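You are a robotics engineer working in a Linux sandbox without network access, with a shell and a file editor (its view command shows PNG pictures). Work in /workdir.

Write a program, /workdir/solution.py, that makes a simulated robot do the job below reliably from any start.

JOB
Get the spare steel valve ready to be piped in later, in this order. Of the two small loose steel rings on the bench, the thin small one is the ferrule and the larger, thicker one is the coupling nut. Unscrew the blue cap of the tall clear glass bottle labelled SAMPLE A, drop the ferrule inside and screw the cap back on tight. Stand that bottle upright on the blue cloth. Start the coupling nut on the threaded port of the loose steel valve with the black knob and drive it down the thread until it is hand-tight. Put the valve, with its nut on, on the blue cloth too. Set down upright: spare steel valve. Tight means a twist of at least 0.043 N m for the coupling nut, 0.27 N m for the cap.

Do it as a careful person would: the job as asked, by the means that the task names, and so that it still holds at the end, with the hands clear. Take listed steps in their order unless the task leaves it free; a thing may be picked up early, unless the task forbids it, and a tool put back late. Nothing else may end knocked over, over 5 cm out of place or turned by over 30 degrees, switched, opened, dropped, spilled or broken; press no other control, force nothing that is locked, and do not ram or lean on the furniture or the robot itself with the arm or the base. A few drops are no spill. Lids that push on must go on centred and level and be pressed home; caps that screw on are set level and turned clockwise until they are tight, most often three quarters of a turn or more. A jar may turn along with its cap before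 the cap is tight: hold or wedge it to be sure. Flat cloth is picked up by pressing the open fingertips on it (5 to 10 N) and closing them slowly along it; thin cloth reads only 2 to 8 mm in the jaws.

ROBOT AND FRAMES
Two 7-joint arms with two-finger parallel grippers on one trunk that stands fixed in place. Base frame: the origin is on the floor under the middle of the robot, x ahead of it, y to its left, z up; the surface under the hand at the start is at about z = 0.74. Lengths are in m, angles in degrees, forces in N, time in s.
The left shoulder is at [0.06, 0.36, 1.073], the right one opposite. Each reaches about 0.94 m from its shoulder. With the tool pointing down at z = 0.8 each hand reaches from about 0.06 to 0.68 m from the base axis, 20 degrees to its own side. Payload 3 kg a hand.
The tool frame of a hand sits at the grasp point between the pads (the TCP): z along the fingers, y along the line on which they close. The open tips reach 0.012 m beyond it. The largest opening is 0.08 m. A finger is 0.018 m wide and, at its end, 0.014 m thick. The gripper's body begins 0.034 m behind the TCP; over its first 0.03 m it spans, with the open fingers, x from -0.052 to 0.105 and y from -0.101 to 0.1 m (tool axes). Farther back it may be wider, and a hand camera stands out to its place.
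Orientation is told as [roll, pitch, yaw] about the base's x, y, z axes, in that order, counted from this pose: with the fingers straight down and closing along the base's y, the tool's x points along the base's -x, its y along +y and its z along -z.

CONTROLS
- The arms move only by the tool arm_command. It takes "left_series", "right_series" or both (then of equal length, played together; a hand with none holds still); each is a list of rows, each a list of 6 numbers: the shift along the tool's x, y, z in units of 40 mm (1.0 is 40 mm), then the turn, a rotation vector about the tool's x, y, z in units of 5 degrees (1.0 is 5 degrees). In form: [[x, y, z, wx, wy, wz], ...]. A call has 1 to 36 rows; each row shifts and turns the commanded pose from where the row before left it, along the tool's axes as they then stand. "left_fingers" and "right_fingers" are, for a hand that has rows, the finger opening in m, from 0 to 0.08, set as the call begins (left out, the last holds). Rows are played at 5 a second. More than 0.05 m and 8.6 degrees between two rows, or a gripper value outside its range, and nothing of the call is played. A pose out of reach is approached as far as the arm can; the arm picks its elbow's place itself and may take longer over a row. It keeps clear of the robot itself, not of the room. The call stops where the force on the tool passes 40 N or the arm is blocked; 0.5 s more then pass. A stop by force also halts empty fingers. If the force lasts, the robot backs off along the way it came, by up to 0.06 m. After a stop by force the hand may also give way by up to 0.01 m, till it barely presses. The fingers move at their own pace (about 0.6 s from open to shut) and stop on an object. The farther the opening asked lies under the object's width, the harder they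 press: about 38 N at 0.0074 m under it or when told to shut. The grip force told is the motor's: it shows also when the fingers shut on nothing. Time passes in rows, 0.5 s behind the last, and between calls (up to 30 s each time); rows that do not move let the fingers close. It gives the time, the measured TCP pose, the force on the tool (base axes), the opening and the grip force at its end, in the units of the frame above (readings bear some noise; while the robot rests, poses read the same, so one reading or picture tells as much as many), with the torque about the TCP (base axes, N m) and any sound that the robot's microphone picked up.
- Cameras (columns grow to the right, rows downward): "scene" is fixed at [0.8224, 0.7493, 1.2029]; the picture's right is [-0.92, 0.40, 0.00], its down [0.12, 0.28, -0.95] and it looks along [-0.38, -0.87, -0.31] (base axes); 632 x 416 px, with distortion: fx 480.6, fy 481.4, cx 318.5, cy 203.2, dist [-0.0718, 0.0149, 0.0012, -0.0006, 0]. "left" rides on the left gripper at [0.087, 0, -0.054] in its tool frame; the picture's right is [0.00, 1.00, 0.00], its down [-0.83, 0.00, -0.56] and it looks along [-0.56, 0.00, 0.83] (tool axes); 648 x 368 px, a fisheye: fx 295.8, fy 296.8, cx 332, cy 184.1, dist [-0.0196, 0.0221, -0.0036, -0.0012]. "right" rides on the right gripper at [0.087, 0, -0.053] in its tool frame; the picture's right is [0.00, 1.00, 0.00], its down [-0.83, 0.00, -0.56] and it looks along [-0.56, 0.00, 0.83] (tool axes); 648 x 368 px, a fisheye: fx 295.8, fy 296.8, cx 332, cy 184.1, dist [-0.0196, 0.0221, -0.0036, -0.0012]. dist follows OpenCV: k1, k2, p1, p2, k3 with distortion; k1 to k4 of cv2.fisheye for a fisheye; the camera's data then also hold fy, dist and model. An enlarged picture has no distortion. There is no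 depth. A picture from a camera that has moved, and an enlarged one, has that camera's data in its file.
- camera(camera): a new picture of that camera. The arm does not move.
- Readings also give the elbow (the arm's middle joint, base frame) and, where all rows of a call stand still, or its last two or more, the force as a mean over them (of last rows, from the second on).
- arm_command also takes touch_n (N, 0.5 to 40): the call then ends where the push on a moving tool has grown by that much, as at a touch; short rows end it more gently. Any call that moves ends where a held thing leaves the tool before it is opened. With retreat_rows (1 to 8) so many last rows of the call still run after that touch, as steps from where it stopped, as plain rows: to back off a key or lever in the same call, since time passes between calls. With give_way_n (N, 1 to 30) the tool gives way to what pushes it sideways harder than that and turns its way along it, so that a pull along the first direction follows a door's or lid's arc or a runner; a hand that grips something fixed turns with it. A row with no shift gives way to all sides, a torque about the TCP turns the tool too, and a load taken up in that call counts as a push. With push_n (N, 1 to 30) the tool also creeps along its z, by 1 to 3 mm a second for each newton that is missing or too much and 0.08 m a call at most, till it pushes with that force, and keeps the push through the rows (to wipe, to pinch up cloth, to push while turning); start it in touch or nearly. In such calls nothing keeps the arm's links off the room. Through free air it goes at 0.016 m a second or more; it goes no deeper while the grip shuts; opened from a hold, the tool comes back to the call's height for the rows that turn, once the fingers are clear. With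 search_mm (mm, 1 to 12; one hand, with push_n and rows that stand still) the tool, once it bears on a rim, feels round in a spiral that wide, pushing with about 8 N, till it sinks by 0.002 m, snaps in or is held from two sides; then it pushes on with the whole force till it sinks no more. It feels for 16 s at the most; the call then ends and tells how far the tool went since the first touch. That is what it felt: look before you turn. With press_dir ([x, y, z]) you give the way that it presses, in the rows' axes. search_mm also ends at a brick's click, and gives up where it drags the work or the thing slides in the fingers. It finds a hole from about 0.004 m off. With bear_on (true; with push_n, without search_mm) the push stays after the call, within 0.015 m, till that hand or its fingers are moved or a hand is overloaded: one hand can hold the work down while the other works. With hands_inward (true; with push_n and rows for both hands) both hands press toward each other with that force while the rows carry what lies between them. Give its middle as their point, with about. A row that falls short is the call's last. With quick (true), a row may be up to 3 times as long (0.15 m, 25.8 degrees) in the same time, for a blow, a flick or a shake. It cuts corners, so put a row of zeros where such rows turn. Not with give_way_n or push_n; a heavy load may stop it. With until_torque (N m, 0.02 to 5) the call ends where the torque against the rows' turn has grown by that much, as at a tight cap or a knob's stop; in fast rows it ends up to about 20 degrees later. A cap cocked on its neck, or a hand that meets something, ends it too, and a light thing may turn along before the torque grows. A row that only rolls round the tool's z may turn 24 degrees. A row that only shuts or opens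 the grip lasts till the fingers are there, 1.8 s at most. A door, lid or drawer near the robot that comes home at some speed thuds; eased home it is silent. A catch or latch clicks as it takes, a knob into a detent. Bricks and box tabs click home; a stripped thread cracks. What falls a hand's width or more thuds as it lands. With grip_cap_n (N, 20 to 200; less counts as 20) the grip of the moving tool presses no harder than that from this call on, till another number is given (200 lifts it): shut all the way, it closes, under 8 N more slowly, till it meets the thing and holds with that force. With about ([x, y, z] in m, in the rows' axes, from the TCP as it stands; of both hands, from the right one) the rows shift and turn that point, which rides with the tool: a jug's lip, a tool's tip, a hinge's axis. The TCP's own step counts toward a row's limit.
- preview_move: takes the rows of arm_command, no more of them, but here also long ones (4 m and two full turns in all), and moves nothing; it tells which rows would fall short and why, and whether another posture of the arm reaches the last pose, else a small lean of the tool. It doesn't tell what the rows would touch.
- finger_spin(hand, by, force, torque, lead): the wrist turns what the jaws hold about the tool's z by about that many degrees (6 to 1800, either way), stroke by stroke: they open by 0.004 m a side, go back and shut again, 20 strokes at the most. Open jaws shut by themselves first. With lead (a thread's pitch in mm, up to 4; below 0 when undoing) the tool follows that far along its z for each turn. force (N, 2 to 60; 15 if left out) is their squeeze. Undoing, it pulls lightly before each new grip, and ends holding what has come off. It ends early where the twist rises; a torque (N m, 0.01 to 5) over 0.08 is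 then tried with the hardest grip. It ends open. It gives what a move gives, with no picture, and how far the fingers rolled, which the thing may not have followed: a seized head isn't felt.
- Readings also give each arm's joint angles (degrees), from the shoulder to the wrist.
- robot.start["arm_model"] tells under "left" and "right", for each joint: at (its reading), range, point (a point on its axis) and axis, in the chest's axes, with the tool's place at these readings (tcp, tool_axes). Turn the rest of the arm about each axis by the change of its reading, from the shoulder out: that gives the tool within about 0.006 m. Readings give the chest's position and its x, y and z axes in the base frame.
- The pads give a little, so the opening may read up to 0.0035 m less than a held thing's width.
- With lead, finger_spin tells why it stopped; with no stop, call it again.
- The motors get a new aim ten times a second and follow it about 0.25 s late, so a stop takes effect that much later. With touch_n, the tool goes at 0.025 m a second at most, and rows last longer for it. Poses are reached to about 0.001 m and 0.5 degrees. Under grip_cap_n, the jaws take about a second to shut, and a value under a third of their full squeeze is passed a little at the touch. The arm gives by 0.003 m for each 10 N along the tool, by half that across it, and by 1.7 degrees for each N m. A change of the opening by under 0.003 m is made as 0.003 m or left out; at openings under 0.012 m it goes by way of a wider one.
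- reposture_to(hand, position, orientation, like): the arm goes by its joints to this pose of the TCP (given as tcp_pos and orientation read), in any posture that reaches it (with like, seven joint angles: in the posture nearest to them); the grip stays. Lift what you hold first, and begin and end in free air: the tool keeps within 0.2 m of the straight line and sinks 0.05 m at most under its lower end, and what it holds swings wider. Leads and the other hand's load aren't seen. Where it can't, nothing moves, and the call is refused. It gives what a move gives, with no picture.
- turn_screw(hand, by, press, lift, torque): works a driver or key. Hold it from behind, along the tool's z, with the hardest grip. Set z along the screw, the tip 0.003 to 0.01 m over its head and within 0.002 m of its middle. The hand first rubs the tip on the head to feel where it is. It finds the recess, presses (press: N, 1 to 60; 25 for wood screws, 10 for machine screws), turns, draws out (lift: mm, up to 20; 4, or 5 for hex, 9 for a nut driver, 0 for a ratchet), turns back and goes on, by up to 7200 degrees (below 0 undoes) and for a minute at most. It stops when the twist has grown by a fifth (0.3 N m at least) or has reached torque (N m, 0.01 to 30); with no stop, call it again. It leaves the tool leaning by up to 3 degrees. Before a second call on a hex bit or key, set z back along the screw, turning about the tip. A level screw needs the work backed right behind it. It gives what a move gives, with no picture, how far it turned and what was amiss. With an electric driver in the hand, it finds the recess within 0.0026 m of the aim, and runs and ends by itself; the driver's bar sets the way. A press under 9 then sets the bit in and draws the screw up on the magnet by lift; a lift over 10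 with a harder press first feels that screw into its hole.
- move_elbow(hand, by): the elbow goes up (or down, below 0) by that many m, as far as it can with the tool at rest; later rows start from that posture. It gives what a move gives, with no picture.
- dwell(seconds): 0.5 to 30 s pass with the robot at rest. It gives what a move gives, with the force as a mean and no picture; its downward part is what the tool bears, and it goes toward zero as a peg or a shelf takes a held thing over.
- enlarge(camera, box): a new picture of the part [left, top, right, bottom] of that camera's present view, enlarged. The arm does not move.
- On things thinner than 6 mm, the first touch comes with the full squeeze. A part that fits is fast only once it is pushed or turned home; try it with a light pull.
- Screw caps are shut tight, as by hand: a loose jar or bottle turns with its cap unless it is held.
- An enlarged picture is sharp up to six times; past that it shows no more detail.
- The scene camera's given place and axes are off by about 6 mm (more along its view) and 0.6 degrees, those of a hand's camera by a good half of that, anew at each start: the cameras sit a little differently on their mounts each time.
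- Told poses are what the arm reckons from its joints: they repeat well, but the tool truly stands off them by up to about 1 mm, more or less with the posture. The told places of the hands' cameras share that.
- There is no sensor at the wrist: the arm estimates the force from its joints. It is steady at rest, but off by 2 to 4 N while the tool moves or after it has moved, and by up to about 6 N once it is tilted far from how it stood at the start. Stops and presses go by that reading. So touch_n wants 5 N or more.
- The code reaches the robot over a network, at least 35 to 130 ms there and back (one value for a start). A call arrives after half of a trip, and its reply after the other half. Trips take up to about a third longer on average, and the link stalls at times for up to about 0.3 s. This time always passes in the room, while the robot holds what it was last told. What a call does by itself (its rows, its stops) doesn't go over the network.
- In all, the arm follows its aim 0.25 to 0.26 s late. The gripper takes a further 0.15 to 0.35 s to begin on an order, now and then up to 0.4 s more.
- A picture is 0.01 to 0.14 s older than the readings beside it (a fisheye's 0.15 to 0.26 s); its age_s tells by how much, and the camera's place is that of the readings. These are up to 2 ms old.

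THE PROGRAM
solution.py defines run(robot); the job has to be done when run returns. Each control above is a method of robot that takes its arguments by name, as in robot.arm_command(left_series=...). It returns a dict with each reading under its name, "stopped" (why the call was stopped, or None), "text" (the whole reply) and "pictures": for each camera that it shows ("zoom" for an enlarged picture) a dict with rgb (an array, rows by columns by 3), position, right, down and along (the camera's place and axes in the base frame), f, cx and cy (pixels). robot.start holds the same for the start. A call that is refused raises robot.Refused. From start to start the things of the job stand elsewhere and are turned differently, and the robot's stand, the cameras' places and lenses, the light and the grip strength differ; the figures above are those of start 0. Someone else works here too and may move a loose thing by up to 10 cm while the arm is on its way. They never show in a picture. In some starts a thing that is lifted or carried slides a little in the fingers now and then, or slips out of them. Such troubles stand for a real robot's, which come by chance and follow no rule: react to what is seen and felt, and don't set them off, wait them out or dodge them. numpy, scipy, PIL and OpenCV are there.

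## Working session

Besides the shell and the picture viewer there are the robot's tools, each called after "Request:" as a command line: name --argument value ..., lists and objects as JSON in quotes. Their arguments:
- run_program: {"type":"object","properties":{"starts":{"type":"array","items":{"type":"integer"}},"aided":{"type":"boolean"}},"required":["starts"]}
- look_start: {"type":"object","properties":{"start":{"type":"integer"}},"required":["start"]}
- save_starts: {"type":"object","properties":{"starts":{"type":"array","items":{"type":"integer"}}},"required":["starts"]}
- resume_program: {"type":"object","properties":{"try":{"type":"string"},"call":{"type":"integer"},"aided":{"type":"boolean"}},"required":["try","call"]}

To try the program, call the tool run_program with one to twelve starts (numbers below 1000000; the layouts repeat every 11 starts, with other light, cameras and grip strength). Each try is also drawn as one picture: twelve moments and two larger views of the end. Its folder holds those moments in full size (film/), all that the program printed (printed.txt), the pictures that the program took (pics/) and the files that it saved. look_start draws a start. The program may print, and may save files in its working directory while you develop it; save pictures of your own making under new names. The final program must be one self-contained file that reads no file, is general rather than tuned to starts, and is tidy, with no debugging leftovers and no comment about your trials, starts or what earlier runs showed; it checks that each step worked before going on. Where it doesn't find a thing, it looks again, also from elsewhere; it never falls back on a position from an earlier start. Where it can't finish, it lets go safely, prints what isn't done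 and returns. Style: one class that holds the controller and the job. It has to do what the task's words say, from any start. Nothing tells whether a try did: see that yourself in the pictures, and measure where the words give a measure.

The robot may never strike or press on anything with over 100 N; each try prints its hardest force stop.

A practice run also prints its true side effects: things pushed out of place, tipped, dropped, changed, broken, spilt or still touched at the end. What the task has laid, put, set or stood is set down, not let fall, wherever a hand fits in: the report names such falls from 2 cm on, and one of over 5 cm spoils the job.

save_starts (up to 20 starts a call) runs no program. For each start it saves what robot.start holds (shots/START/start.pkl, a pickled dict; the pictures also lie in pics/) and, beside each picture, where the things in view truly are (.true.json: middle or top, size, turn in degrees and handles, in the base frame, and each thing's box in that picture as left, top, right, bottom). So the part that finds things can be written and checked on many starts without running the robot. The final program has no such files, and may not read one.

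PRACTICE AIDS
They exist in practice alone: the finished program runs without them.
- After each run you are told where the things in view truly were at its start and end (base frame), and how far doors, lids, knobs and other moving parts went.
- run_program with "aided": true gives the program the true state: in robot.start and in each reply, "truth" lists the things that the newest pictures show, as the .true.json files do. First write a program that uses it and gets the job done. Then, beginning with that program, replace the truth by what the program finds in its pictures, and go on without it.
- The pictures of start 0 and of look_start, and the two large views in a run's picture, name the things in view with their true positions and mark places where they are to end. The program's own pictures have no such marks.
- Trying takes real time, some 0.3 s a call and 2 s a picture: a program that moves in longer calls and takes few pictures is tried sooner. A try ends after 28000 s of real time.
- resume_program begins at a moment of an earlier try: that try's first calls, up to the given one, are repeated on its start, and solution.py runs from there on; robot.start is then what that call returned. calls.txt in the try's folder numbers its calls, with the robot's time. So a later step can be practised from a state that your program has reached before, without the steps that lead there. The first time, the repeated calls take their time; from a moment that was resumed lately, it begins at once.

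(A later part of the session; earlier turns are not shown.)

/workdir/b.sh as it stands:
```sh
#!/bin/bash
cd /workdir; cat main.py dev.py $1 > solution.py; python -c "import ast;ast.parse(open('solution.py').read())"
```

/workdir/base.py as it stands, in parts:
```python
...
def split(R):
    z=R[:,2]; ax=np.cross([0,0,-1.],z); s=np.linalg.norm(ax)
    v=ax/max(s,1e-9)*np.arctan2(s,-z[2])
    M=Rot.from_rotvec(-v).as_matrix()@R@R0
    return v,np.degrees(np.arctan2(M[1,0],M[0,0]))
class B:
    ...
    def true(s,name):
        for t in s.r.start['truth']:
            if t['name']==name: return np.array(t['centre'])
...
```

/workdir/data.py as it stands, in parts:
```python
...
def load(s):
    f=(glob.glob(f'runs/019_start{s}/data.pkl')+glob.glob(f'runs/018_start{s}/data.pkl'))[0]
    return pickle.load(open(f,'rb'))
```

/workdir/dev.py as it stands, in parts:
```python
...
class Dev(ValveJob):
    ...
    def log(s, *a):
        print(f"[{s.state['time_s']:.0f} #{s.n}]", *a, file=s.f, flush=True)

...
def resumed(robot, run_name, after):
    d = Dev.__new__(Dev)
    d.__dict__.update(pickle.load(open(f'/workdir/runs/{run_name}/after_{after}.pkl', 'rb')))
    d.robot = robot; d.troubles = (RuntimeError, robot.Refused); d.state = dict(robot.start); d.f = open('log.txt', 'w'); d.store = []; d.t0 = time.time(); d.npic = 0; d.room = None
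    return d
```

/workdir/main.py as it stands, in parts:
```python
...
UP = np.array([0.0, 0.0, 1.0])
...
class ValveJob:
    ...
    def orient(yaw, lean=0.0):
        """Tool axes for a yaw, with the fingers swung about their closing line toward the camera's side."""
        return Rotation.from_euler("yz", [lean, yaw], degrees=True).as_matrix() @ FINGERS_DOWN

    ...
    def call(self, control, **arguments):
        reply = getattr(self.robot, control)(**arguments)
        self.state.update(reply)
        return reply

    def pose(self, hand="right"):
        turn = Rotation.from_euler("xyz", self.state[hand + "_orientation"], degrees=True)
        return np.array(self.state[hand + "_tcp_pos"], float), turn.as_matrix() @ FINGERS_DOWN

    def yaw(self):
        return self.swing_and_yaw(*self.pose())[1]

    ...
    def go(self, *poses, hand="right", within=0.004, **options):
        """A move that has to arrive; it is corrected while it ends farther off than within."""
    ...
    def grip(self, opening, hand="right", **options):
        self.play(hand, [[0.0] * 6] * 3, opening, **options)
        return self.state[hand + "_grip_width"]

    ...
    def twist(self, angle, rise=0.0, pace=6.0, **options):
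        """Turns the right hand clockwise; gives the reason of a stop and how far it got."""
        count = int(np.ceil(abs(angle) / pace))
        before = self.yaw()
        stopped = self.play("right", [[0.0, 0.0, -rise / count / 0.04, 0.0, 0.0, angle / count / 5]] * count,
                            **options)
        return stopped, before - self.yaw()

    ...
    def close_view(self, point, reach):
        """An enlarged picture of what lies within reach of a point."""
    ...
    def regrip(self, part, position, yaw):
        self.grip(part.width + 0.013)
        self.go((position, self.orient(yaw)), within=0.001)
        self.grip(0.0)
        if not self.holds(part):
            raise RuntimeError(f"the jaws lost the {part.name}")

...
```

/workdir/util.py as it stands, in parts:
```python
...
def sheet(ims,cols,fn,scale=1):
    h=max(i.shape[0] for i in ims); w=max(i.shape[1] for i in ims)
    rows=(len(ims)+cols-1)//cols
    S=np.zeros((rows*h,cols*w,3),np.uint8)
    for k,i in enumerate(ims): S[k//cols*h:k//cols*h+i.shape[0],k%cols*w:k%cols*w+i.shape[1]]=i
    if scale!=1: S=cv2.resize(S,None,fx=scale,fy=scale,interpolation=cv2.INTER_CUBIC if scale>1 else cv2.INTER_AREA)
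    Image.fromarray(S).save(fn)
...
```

```bash
cd /workdir && python - <<'E'
import glob,json
f=sorted(glob.glob('/workdir/shots/0/pics/*true.json'))
print(f)
for g in f[:3]:
    j=json.load(open(g))
    L=j if isinstance(j,list) else j.get('things') or list(j.values())[0]
    for t in L:
        if any(k in t['name'] for k in ('valve','nut','cap','bottle')): print(t)
    break
E
cat > x1.py <<'E'


def run(robot):
    d = resumed(robot, '028_start39', 'fit_nut')
    part = d.nut
    def tr():
        d.T = {}
        d.close_view(d.pose()[0], .06)
        return {k: (t.get('turn'), t['centre']) for k, t in d.T.items() if 'valve' in k or 'nut' in k}
    pos = d.valve.spot + 0.102 * UP
    d.go((pos, d.orient(d.side_hold.heading + 180 + 35)), step=0.01, touch_n=8, opening=0.06)
    d.regrip(part, pos, d.side_hold.heading + 180 + 35)
    d.log(tr(), d.state['right_gripper_force'], d.state['left_gripper_force'])
    for i in range(14):
        d.twist(3, pace=1.5)
        r = d.call('dwell', seconds=0.5)
        d.log('T', round(d.yaw(), 1), r['right_torque'], r['left_torque'], r['right_grip_width'], tr() if i % 3 == 1 else '')
    d.grip(0.06)
    d.log(tr())
E
./b.sh x1.py
```

```text
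['/workdir/shots/0/pics/000_left.true.json', '/workdir/shots/0/pics/000_right.true.json', '/workdir/shots/0/pics/000_scene.true.json']
{'name': 'lab bottle', 'centre': [0.595, -0.219, 0.808], 'size': [0.07, 0.07, 0.136], 'yaw': 124.0, 'tilt': 0, 'foot_top_z': [0.74, 0.876], 'box': [114, 109, 173, 169]}
{'name': 'spare angle valve', 'centre': [0.468, -0.358, 0.79], 'size': [0.081, 0.072, 0.1], 'yaw': -130.0, 'tilt': 0, 'foot_top_z': [0.74, 0.84], 'box': [48, 60, 103, 103]}
{'name': 'cap', 'centre': [0.595, -0.219, 0.869], 'size': [0.047, 0.047, 0.026], 'yaw': 124.0, 'tilt': 0, 'foot_top_z': [0.856, 0.882], 'box': [103, 144, 135, 181]}
{'name': 'spare valve knob', 'centre': [0.501, -0.314, 0.764], 'handles': [[0.502, -0.313, 0.764]], 'moves': 'turns', 'axis': [0.64, 0.77, 0.0], 'pivot': [0.494, -0.323, 0.764], 'now': -0.0, 'shut_open': [0.0, 180.0], 'box': [91, 81, 110, 102]}
```

Request:
resume_program --try "028_start39" --call 364 --aided true

```text
start 39: the program ran to its end; ended at 709 s after 47 calls; force stops 0; side effects: spare valve is still touched; picture: runs/029_start39/film.png
truly, at the start (base frame, m): lab bottle middle [0.587, -0.384, 0.808], turned 0.0 degrees; steel ferrule middle [0.731, -0.294, 0.744], turned 78.0 degrees; wiping cloth middle [0.417, -0.052, 0.741], its own corners [[0.294, 0.074, 0.741], [0.29, -0.165, 0.741], [0.531, -0.172, 0.741], [0.536, 0.067, 0.741]], 100% lying open; spare angle valve middle [0.439, -0.269, 0.79], turned 6.0 degrees; cap middle [0.587, -0.384, 0.869], turned 0.0 degrees; spare valve knob middle [0.385, -0.278, 0.764], turned to -0.0 degrees (shut 0.0, open 180.0); lid middle [0.59, 0.16, 0.829], turned -90.0 degrees; soapy water tray middle [0.578, -0.6, 0.761], turned -90.0 degrees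; slit foam collar middle [0.765, -0.586, 0.907]; front organiser lid middle [0.697, 0.077, 0.896], turned to -0.0 degrees (shut 0.0, open 100.0)
truly, at the end (base frame, m): lab bottle middle [0.469, -0.006, 0.809], turned -8.0 degrees; steel ferrule middle [0.468, -0.007, 0.75], turned 77.0 degrees; wiping cloth middle [0.417, -0.052, 0.741], its own corners [[0.294, 0.074, 0.741], [0.29, -0.165, 0.741], [0.531, -0.172, 0.741], [0.536, 0.067, 0.741]], 100% lying open; spare angle valve middle [0.416, -0.442, 0.79], turned 112.0 degrees; coupling nut middle [0.419, -0.441, 0.835], turned 85.0 degrees; spare valve knob middle [0.439, -0.492, 0.764], turned to 0.0 degrees (shut 0.0, open 180.0); soapy water tray middle [0.578, -0.6, 0.761], turned -90.0 degrees; ultrasonic cleaner start key middle [0.754, -0.493, 0.815], slid to -0.0 (shut 0.0, open 0.002); lab thermometer middle [0.31, -0.75, 0.745], turned -90.0 degrees; marker pen middle [0.655, -0.175, 0.749], turned -82.0 degrees; foam pad middle [0.762, -0.584, 0.882]; ultrasonic cleaner lid middle [0.762, -0.596, 0.867], turned to -0.0 degrees (shut 0.0, open 100.0); spare lead plug middle [0.784, -0.458, 0.748], turned -90.0 degrees; slit foam collar middle [0.765, -0.586, 0.907]; method sheet middle [0.785, -0.347, 0.74], its own corners [[0.657, -0.255, 0.74], [0.656, -0.437, 0.74], [0.913, -0.438, 0.74], [0.914, -0.256, 0.74]], 100% lying open; ultrasonic cleaner middle [0.771, -0.594, 0.802], turned -91.0 degrees
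truly, parts that move: spare valve knob turns from 0 (shut) to 180 (open) degrees: -0 at the start, -0 to -0 on the way, 0 at the end; front organiser lid turns from 0 (shut) to 100 (open) degrees: -0 at the start, -0 to -0 on the way, -0 at the end; ultrasonic cleaner start key slides from 0 (shut) to 2 (open) mm: -0 at the start, -0 to -0 on the way, -0 at the end; ultrasonic cleaner lid turns from 0 (shut) to 100 (open) degrees: -0 at the start, -0 to -0 on the way, -0 at the end; second organiser lid turns from 0 (shut) to 100 (open) degrees: -0 at the start, -0 to -0 on the way, -0 at the end; third organiser lid turns from 0 (shut) to 100 (open) degrees: -0 at the start, -0 to -0 on the way, -0 at the end; rear organiser lid turns from 0 (shut) to 100 (open) degrees: -0 at the start, -0 to -0 on the way, -0 at the end; lower rod holder bolt turns from 0 (shut) to 360 (open) degrees: 0 at the start, 0 to 0 on the way, 0 at the end
```

```bash
cd /workdir && grep -v "   R " runs/029_start39/log.txt | cut -c1-260
```

```text
[670 #370] {'spare angle valve': (None, [0.417, -0.443, 0.79]), 'coupling nut': (None, [0.419, -0.441, 0.835]), 'spare valve knob': (None, [0.465, -0.47, 0.764])} 33.7 33.9
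[672 #372] T 122.7 [-0.11, -0.02, 0.29] [-0.63, 0.18, -0.15] 0.0316 
[675 #376] T 119.8 [0.02, 0.0, 0.44] [-0.54, 0.15, -0.23] 0.0316 {'spare angle valve': (None, [0.417, -0.443, 0.79]), 'coupling nut': (None, [0.419, -0.441, 0.835]), 'spare valve knob': (None, [0.464, -0.472, 0.764])}
[678 #378] T 116.8 [-0.11, 0.11, 0.2] [-0.43, 0.21, -0.27] 0.0316 
[680 #380] T 113.2 [0.24, 0.05, -0.07] [-0.53, 0.14, 0.18] 0.0316 
[683 #384] T 110.5 [0.18, 0.0, 0.15] [-0.59, 0.16, 0.06] 0.0316 {'spare angle valve': (None, [0.417, -0.443, 0.79]), 'coupling nut': (None, [0.419, -0.441, 0.835]), 'spare valve knob': (None, [0.459, -0.478, 0.764])}
[685 #386] T 107.3 [0.03, -0.14, 0.16] [-0.58, 0.15, 0.11] 0.0316 
[688 #388] T 104.2 [-0.1, -0.05, 0.12] [-0.57, 0.14, 0.14] 0.0316 
[691 #392] T 101.4 [-0.08, 0.06, 0.0] [-0.61, 0.15, 0.26] 0.0316 {'spare angle valve': (None, [0.417, -0.442, 0.79]), 'coupling nut': (None, [0.419, -0.441, 0.835]), 'spare valve knob': (None, [0.453, -0.483, 0.764])}
[693 #394] T 98.5 [-0.15, 0.19, 0.13] [-0.63, 0.15, 0.06] 0.0316 
[695 #396] T 95.9 [-0.04, 0.03, 0.35] [-0.64, 0.18, -0.26] 0.0316 
[698 #400] T 93.1 [0.0, 0.12, 0.45] [-0.64, 0.13, -0.27] 0.0316 {'spare angle valve': (None, [0.416, -0.441, 0.79]), 'coupling nut': (None, [0.419, -0.441, 0.835]), 'spare valve knob': (None, [0.447, -0.487, 0.764])}
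[701 #402] T 89.7 [0.13, 0.08, 0.38] [-0.69, 0.19, -0.2] 0.0316 
[703 #404] T 86.7 [-0.13, 0.1, 0.35] [-0.7, 0.17, -0.18] 0.0316 
[706 #408] T 83.9 [-0.11, -0.01, 0.12] [-0.64, 0.19, -0.13] 0.0316 {'spare angle valve': (None, [0.416, -0.442, 0.79]), 'coupling nut': (None, [0.419, -0.441, 0.835]), 'spare valve knob': (None, [0.439, -0.492, 0.764])}
[709 #411] {'spare angle valve': (None, [0.416, -0.442, 0.79]), 'coupling nut': (None, [0.419, -0.441, 0.835]), 'spare valve knob': (None, [0.439, -0.492, 0.764])}
```

```bash
cd /workdir && grep -v "   [RL] " runs/028_start37/log.txt | awk -F'[#\\]]' '$2>=388' | cut -c1-200 | head -40
```

```text
[681 #388] TROUBLE fit_nut RuntimeError('the nut jammed on the thread')
[684 #390] PLACE nut [ 0.372 -0.424] 48 0.9
[695 #395] STEP fit_nut 1081
[695 #395] GRASP nut None
[711 #407] CAND nut [[0.38, -0.369, 0.74], [0.377, -0.216, 0.74], [0.399, -0.229, 0.74]] 0.4
[711 #407] GRASP nut None
[711 #407] GRASP nut None
[711 #407] GRASP nut None
[723 #416] NOT REACHED right [0.42 0.06 1.07]  fall short: row 3, 4, 5 (row 3: the arm would meet the other arm; short by 0.068 m and 5.0 degrees; another posture of the arm reaches the last pose)
[752 #445] CAND nut [[0.379, -0.37, 0.74], [0.359, -0.227, 0.74], [0.328, -0.23, 0.74]] 6.3
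[752 #445] GRASP nut None
[752 #445] GRASP nut None
[752 #446] NOT REACHED right [ 0.294 -0.247  0.757] m and 0.0 degrees; no clear posture reaches the last pose from here; it does with the tool turned by [-10.0, -2.0, -11.0] degrees about the base axe
[752 #447] GRASP nut None
[752 #447] TROUBLE fit_nut RuntimeError('the nut is not to be found within reach')
[761 #449] STEP fit_nut 1172
[761 #449] GRASP nut None
[780 #461] CAND nut [[0.38, -0.369, 0.74], [0.37, -0.218, 0.74], [0.399, -0.229, 0.74]] 0.4
[780 #461] STRAIGHT 0.12
[786 #463] GRASP nut None
[786 #463] GRASP nut None
[786 #463] GRASP nut None
[795 #472] NOT REACHED right [0.42 0.06 1.07]  fall short: row 3, 4, 5 (row 3: the arm would meet the other arm; short by 0.073 m and 5.0 degrees; another posture of the arm reaches the last pose)
[824 #501] CAND nut [[0.38, -0.37, 0.74], [0.359, -0.227, 0.74], [0.395, -0.218, 0.74]] 6.0
[824 #501] GRASP nut None
[824 #501] GRASP nut None
[824 #501] GRASP nut None
[824 #501] TROUBLE fit_nut RuntimeError('the nut is not to be found within reach')
[851 #510] END 1280
```

View /workdir/runs/028_start37/film.png

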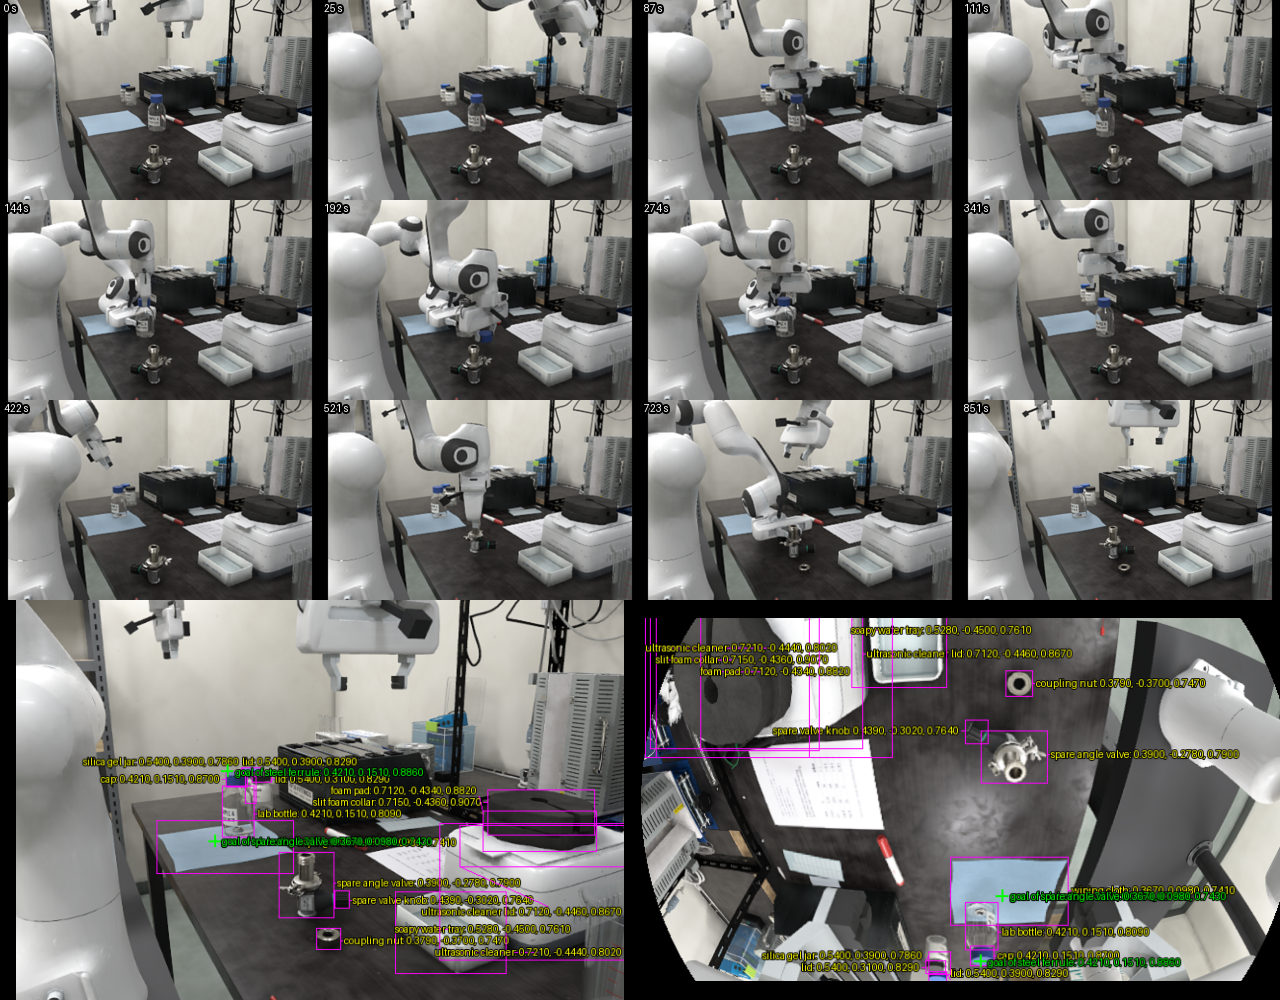

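```bash
cd /workdir && for f in runs/0*/log.txt; do grep -n "left the tool" $f | grep "   R " | while IFS=: read n rest; do echo "$f: $(sed -n "1,${n}p" $f | grep -E "INHAND pick|STEP" | tail -2 | awk '{print $1,$3,$4,$5}' | tr '\n' ' ') => $(echo $rest | sed -e 's/ F \[.*STOP stopped in/ /; s/(right hand).*//' | cut -c1-120)"; done; done; ls runs | wc -l
```

```text
runs/026_start30/log.txt: [400 STEP fetch_nut 752 [415 INHAND pick nut  => [418 #230] R 10 [0.8428, -0.1586, 0.7677] [0.0, 39.9, 164.8]  row 5 
runs/026_start31/log.txt: [223 STEP drop_ferrule 405 [251 INHAND pick ferrule  => [260 #132] R 36 [0.6228, -0.2607, 0.7658] [-0.1, -0.3, -14.8]  row 19 
runs/026_start32/log.txt: [591 STEP fit_nut 1027 [606 INHAND pick nut  => [610 #337] R 33 [0.7126, -0.1947, 0.7675] [0.1, 0.3, 116.0]  row 7 
runs/028_start37/log.txt: [328 STEP stand_bottle 562 [351 INHAND pick bottle  => [356 #193] R 19 [0.4332, -0.0355, 0.9012] [-0.1, 0.5, 122.0]  row 5 
runs/028_start37/log.txt: [560 STEP fit_nut 853 [575 INHAND pick nut  => [690 #392] R 23 [0.3786, -0.3762, 0.8477] [-0.3, 0.3, 74.8]  row 15 
66
```

```bash
cd /workdir && grep -E "SIGHT valve|CAND valve|STEP" runs/028_start31/log.txt | tail -22 | cut -c1-170; for d in runs/02[68]_start*; do echo -n "${d#runs/} "; awk '/TURNED nut/{f=1} f&&/SIGHT valve/{printf "%s ", $7} /STEP fetch_nut/{f=0}' $d/log.txt; echo; done; cat sh.py
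```

```text
[203 #103] STEP park_cap 353
[222 #110] STEP drop_ferrule 390
[280 #141] STEP close_bottle 500
[389 #190] STEP stand_bottle 729
[444 #223] STEP fetch_nut 808
[479 #246] STEP hold_valve 858
[486 #250] SIGHT valve pic 41 [0.52] [ 0.3474 -0.4198] moved [-0.6 -0.8] true ([0.348, -0.418, 0.79], 0)
[500 #259] SIGHT valve pic 43 [0.53] [ 0.3476 -0.4204] moved [ 0.2 -0.6] true ([0.348, -0.418, 0.79], 0)
[532 #278] SIGHT valve pic 47 [0.73] [ 0.4004 -0.2808] moved [0.2 0.2] true ([0.4, -0.279, 0.79], 0)
[570 #297] SIGHT valve pic 51 [0.53] [ 0.4004 -0.2809] moved [-0.2 -0.8] true ([0.399, -0.283, 0.79], 0)
[586 #302] SIGHT valve pic 52 [0.87] [ 0.4004 -0.2805] moved [0.  0.3] true ([0.399, -0.283, 0.79], 0)
[592 #307] SIGHT valve pic 53 [0.78] [ 0.4023 -0.2812] moved [ 1.9 -0.7] true ([0.4, -0.283, 0.79], 0)
[592 #307] STEP fit_nut 994
[716 #368] SIGHT valve pic 57 [0.78] [ 0.4031 -0.2805] moved [0.8 0.7] true ([0.401, -0.283, 0.79], 0)
[716 #368] STEP stand_valve 1191
[731 #376] SIGHT valve pic 58 [0.6] [ 0.4027 -0.2803] moved [-0.5  0.2] true ([0.401, -0.283, 0.79], 0)
[757 #392] SIGHT valve pic 61 [0.33] None moved None true ([0.369, -0.007, 0.791], 0)
[772 #404] CAND valve [[0.373, -0.006, 0.74]] 0.5
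[780 #408] SIGHT valve pic 65 [0.3] None moved None true ([0.369, -0.007, 0.791], 0)
[824 #448] CAND valve [[0.374, -0.006, 0.74]] 4.4
[835 #452] SIGHT valve pic 76 [0.41] [ 0.3728 -0.0055] moved [-0.7  1. ] true ([0.369, -0.007, 0.791], 0)
[845 #460] STEP finish 1319
026_start22 [0.27] [0.36] [0.32] 
026_start23 [0.24] [0.31] [0.24] 
026_start24 [0.26] [0.37] [0.33] 
026_start25 [0.34] [0.44] [0.42] 
026_start26 [0.38] [0.48] [0.35] 
026_start27 [0.25] [0.37] [0.27] 
026_start28 [0.24] [0.39] [0.27] 
026_start29 [0.36] [0.47] [0.36] 
026_start30 
026_start31 
026_start32 [0.33] [0.33] [0.41] 
028_start30 [0.87] [0.9] [0.88] 
028_start31 [0.78] [0.6] [0.33] [0.3] [0.41] 
028_start33 [0.7] [0.89] [0.87] 
028_start34 [0.71] [0.89] [0.81] 
028_start35 [0.76] [0.88] [0.68] 
028_start36 [0.82] [0.91] [0.79] 
028_start37 
028_start38 [0.73] [0.89] [0.78] 
028_start39 [0.76] [0.83] [0.66] 
028_start40 [0.71] [0.8] [0.66] 
import sys,glob
from util import *
# sh.py run cols scale n1 n2 ...
run=glob.glob('runs/'+sys.argv[1]+'*')[0]
fs=[]
for a in sys.argv[4:]:
    fs+=sorted(glob.glob(run+'/pics/'+(('%03d_'%int(a)) if a.isdigit() else a)+'*.png')) or sorted(glob.glob(run+'/'+a))
print([f.split('/')[-1] for f in fs])
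sheet([np.array(Image.open(f).convert('RGB')) for f in fs],int(sys.argv[2]),'v/s.png',float(sys.argv[3]))
```

```bash
cd /workdir && python sh.py 028_start31 4 0.4 57 58 61 76
```

```text
[]Traceback (most recent call last):
  File "/workdir/sh.py", line 9, in <module>
    sheet([np.array(Image.open(f).convert('RGB')) for f in fs],int(sys.argv[2]),'v/s.png',float(sys.argv[3]))
    ~~~~~^^^^^^^^^^^^^^^^^^^^^^^^^^^^^^^^^^^^^^^^^^^^^^^^^^^^^^^^^^^^^^^^^^^^^^^^^^^^^^^^^^^^^^^^^^^^^^^^^^^^
  File "/workdir/util.py", line 11, in sheet
    h=max(i.shape[0] for i in ims); w=max(i.shape[1] for i in ims)
ValueError: max() iterable argument is empty
```

View /workdir/v/s.png

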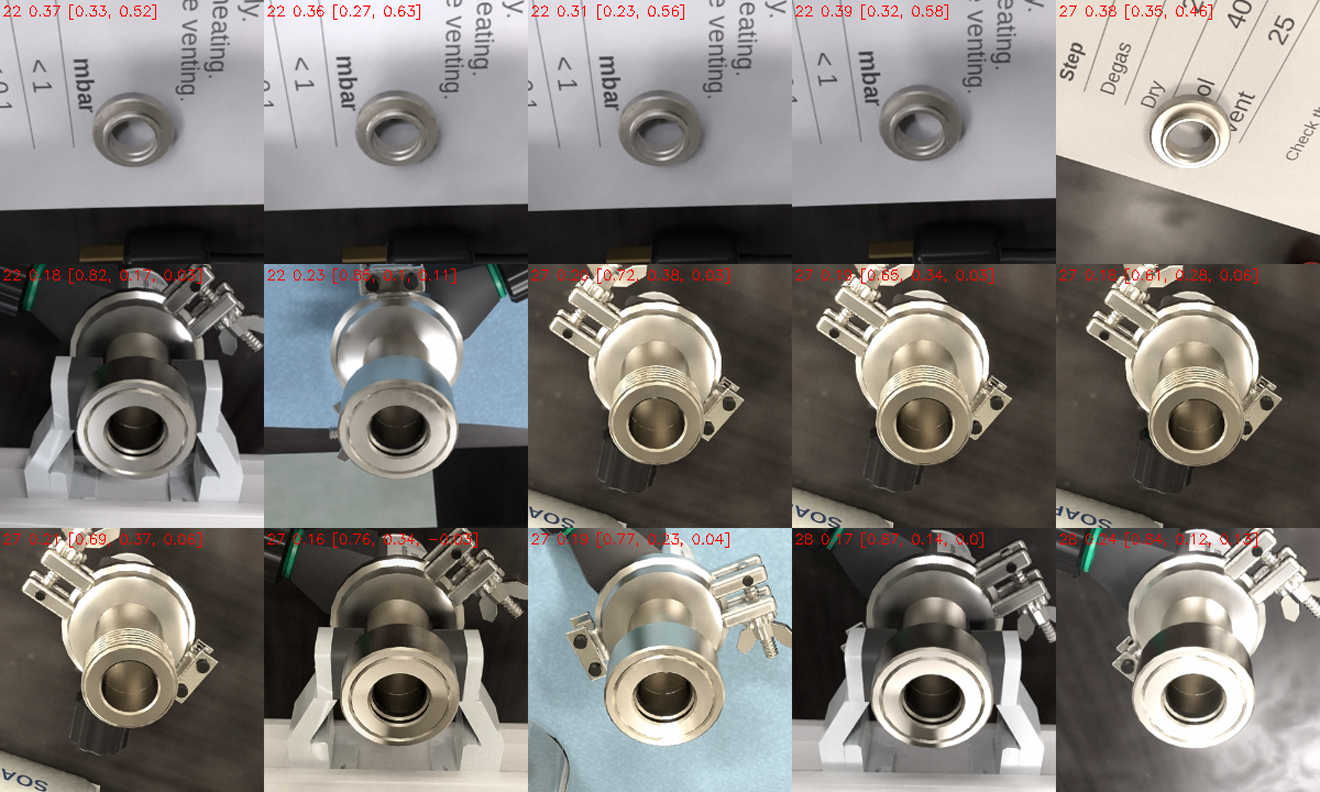

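```bash
cd /workdir && ls runs/028_start31/pics | head -5; cat > st.py <<'E'
import sys,pickle,glob
from util import *
# st.py run tagprefix cols size : stored close views
out=[]
for d in sorted(glob.glob('runs/'+sys.argv[1]+'*')):
    for tag,p,v in pickle.load(open(d+'/store.pkl','rb')):
        if tag.startswith(sys.argv[2]): out.append(cv2.resize(v.rgb,(int(sys.argv[4]),)*2,interpolation=cv2.INTER_AREA))
out=out[int(sys.argv[5]):] if len(sys.argv)>5 else out
sheet(out,int(sys.argv[3]),'v/s.png',1)
E
python st.py 028_start31 valve 5 240 -5
```

```text
000_left.json
000_left.png
000_right.json
000_right.png
000_scene.json
```

View /workdir/v/s.png

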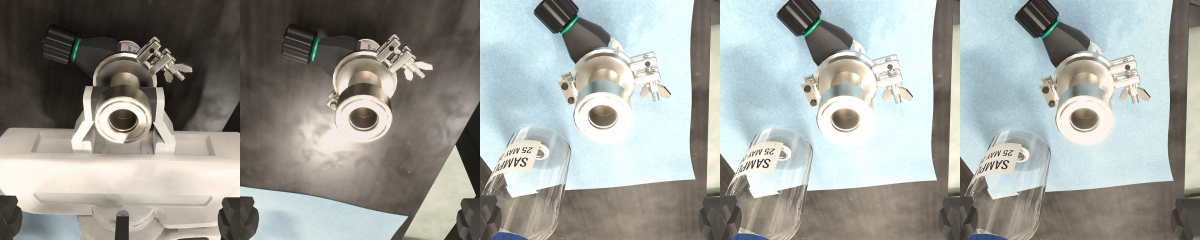

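```bash
cd /workdir && cat > fs.py <<'E'
import glob,re,collections
R=collections.defaultdict(lambda: collections.defaultdict(list))
for d in sorted(glob.glob('runs/0[12]*_start*')):
    s=int(d.split('start')[1]); seen=set()
    try: L=open(d+'/log.txt').read().split('\n')
    except: continue
    if not any('STEP survey' in l for l in L): continue
    for l in L:
        m=re.search(r'SIGHT (\w+) .*true \(\[(-?[\d.]+), (-?[\d.]+)',l)
        if m and m.group(1) not in seen and m.group(1)!='cap':
            seen.add(m.group(1)); R[s%11][m.group(1)].append((s,round(float(m.group(2)),2),round(float(m.group(3)),2)))
for k in sorted(R):
    print('L',k,' | '.join(n[0]+' '+str(dict(collections.Counter(v[1:] for v in V))).replace(' ','') for n,V in R[k].items()))
E
python fs.py
```

```text
L 0 b {(0.59,-0.22):3} | f {(0.78,-0.2):3} | v {(0.47,-0.36):3} | n {(0.9,-0.17):3}
L 1 b {(0.49,-0.22):3} | f {(0.85,-0.14):3} | v {(0.39,-0.5):3} | n {(0.85,-0.21):3}
L 2 b {(0.51,-0.23):3} | f {(0.73,-0.15):2} | n {(0.85,-0.21):2} | v {(0.31,-0.2):2}
L 3 b {(0.54,-0.29):3} | f {(0.68,-0.38):3} | v {(0.3,-0.27):3} | n {(0.85,-0.32):2}
L 4 f {(0.79,-0.12):2} | b {(0.5,-0.07):2} | n {(0.85,-0.21):2} | v {(0.34,-0.4):2}
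L 5 f {(0.68,-0.13):2} | b {(0.48,-0.09):2} | n {(0.85,-0.21):2} | v {(0.38,-0.41):2}
L 6 b {(0.59,-0.38):3} | f {(0.73,-0.29):2} | v {(0.44,-0.27):2} | n {(0.9,-0.36):2}
L 7 f {(0.72,-0.13):2} | b {(0.54,-0.22):2} | n {(0.85,-0.21):2} | v {(0.39,-0.48):2}
L 8 f {(0.79,-0.15):2} | b {(0.56,-0.25):2} | n {(0.9,-0.17):2} | v {(0.43,-0.32):1}
L 9 b {(0.54,-0.24):3} | f {(0.71,-0.33):3} | v {(0.35,-0.42):2} | n {(0.9,-0.27):2}
L 10 b {(0.59,-0.28):2} | f {(0.81,-0.15):2} | v {(0.38,-0.39):2} | n {(0.95,-0.21):2}
```

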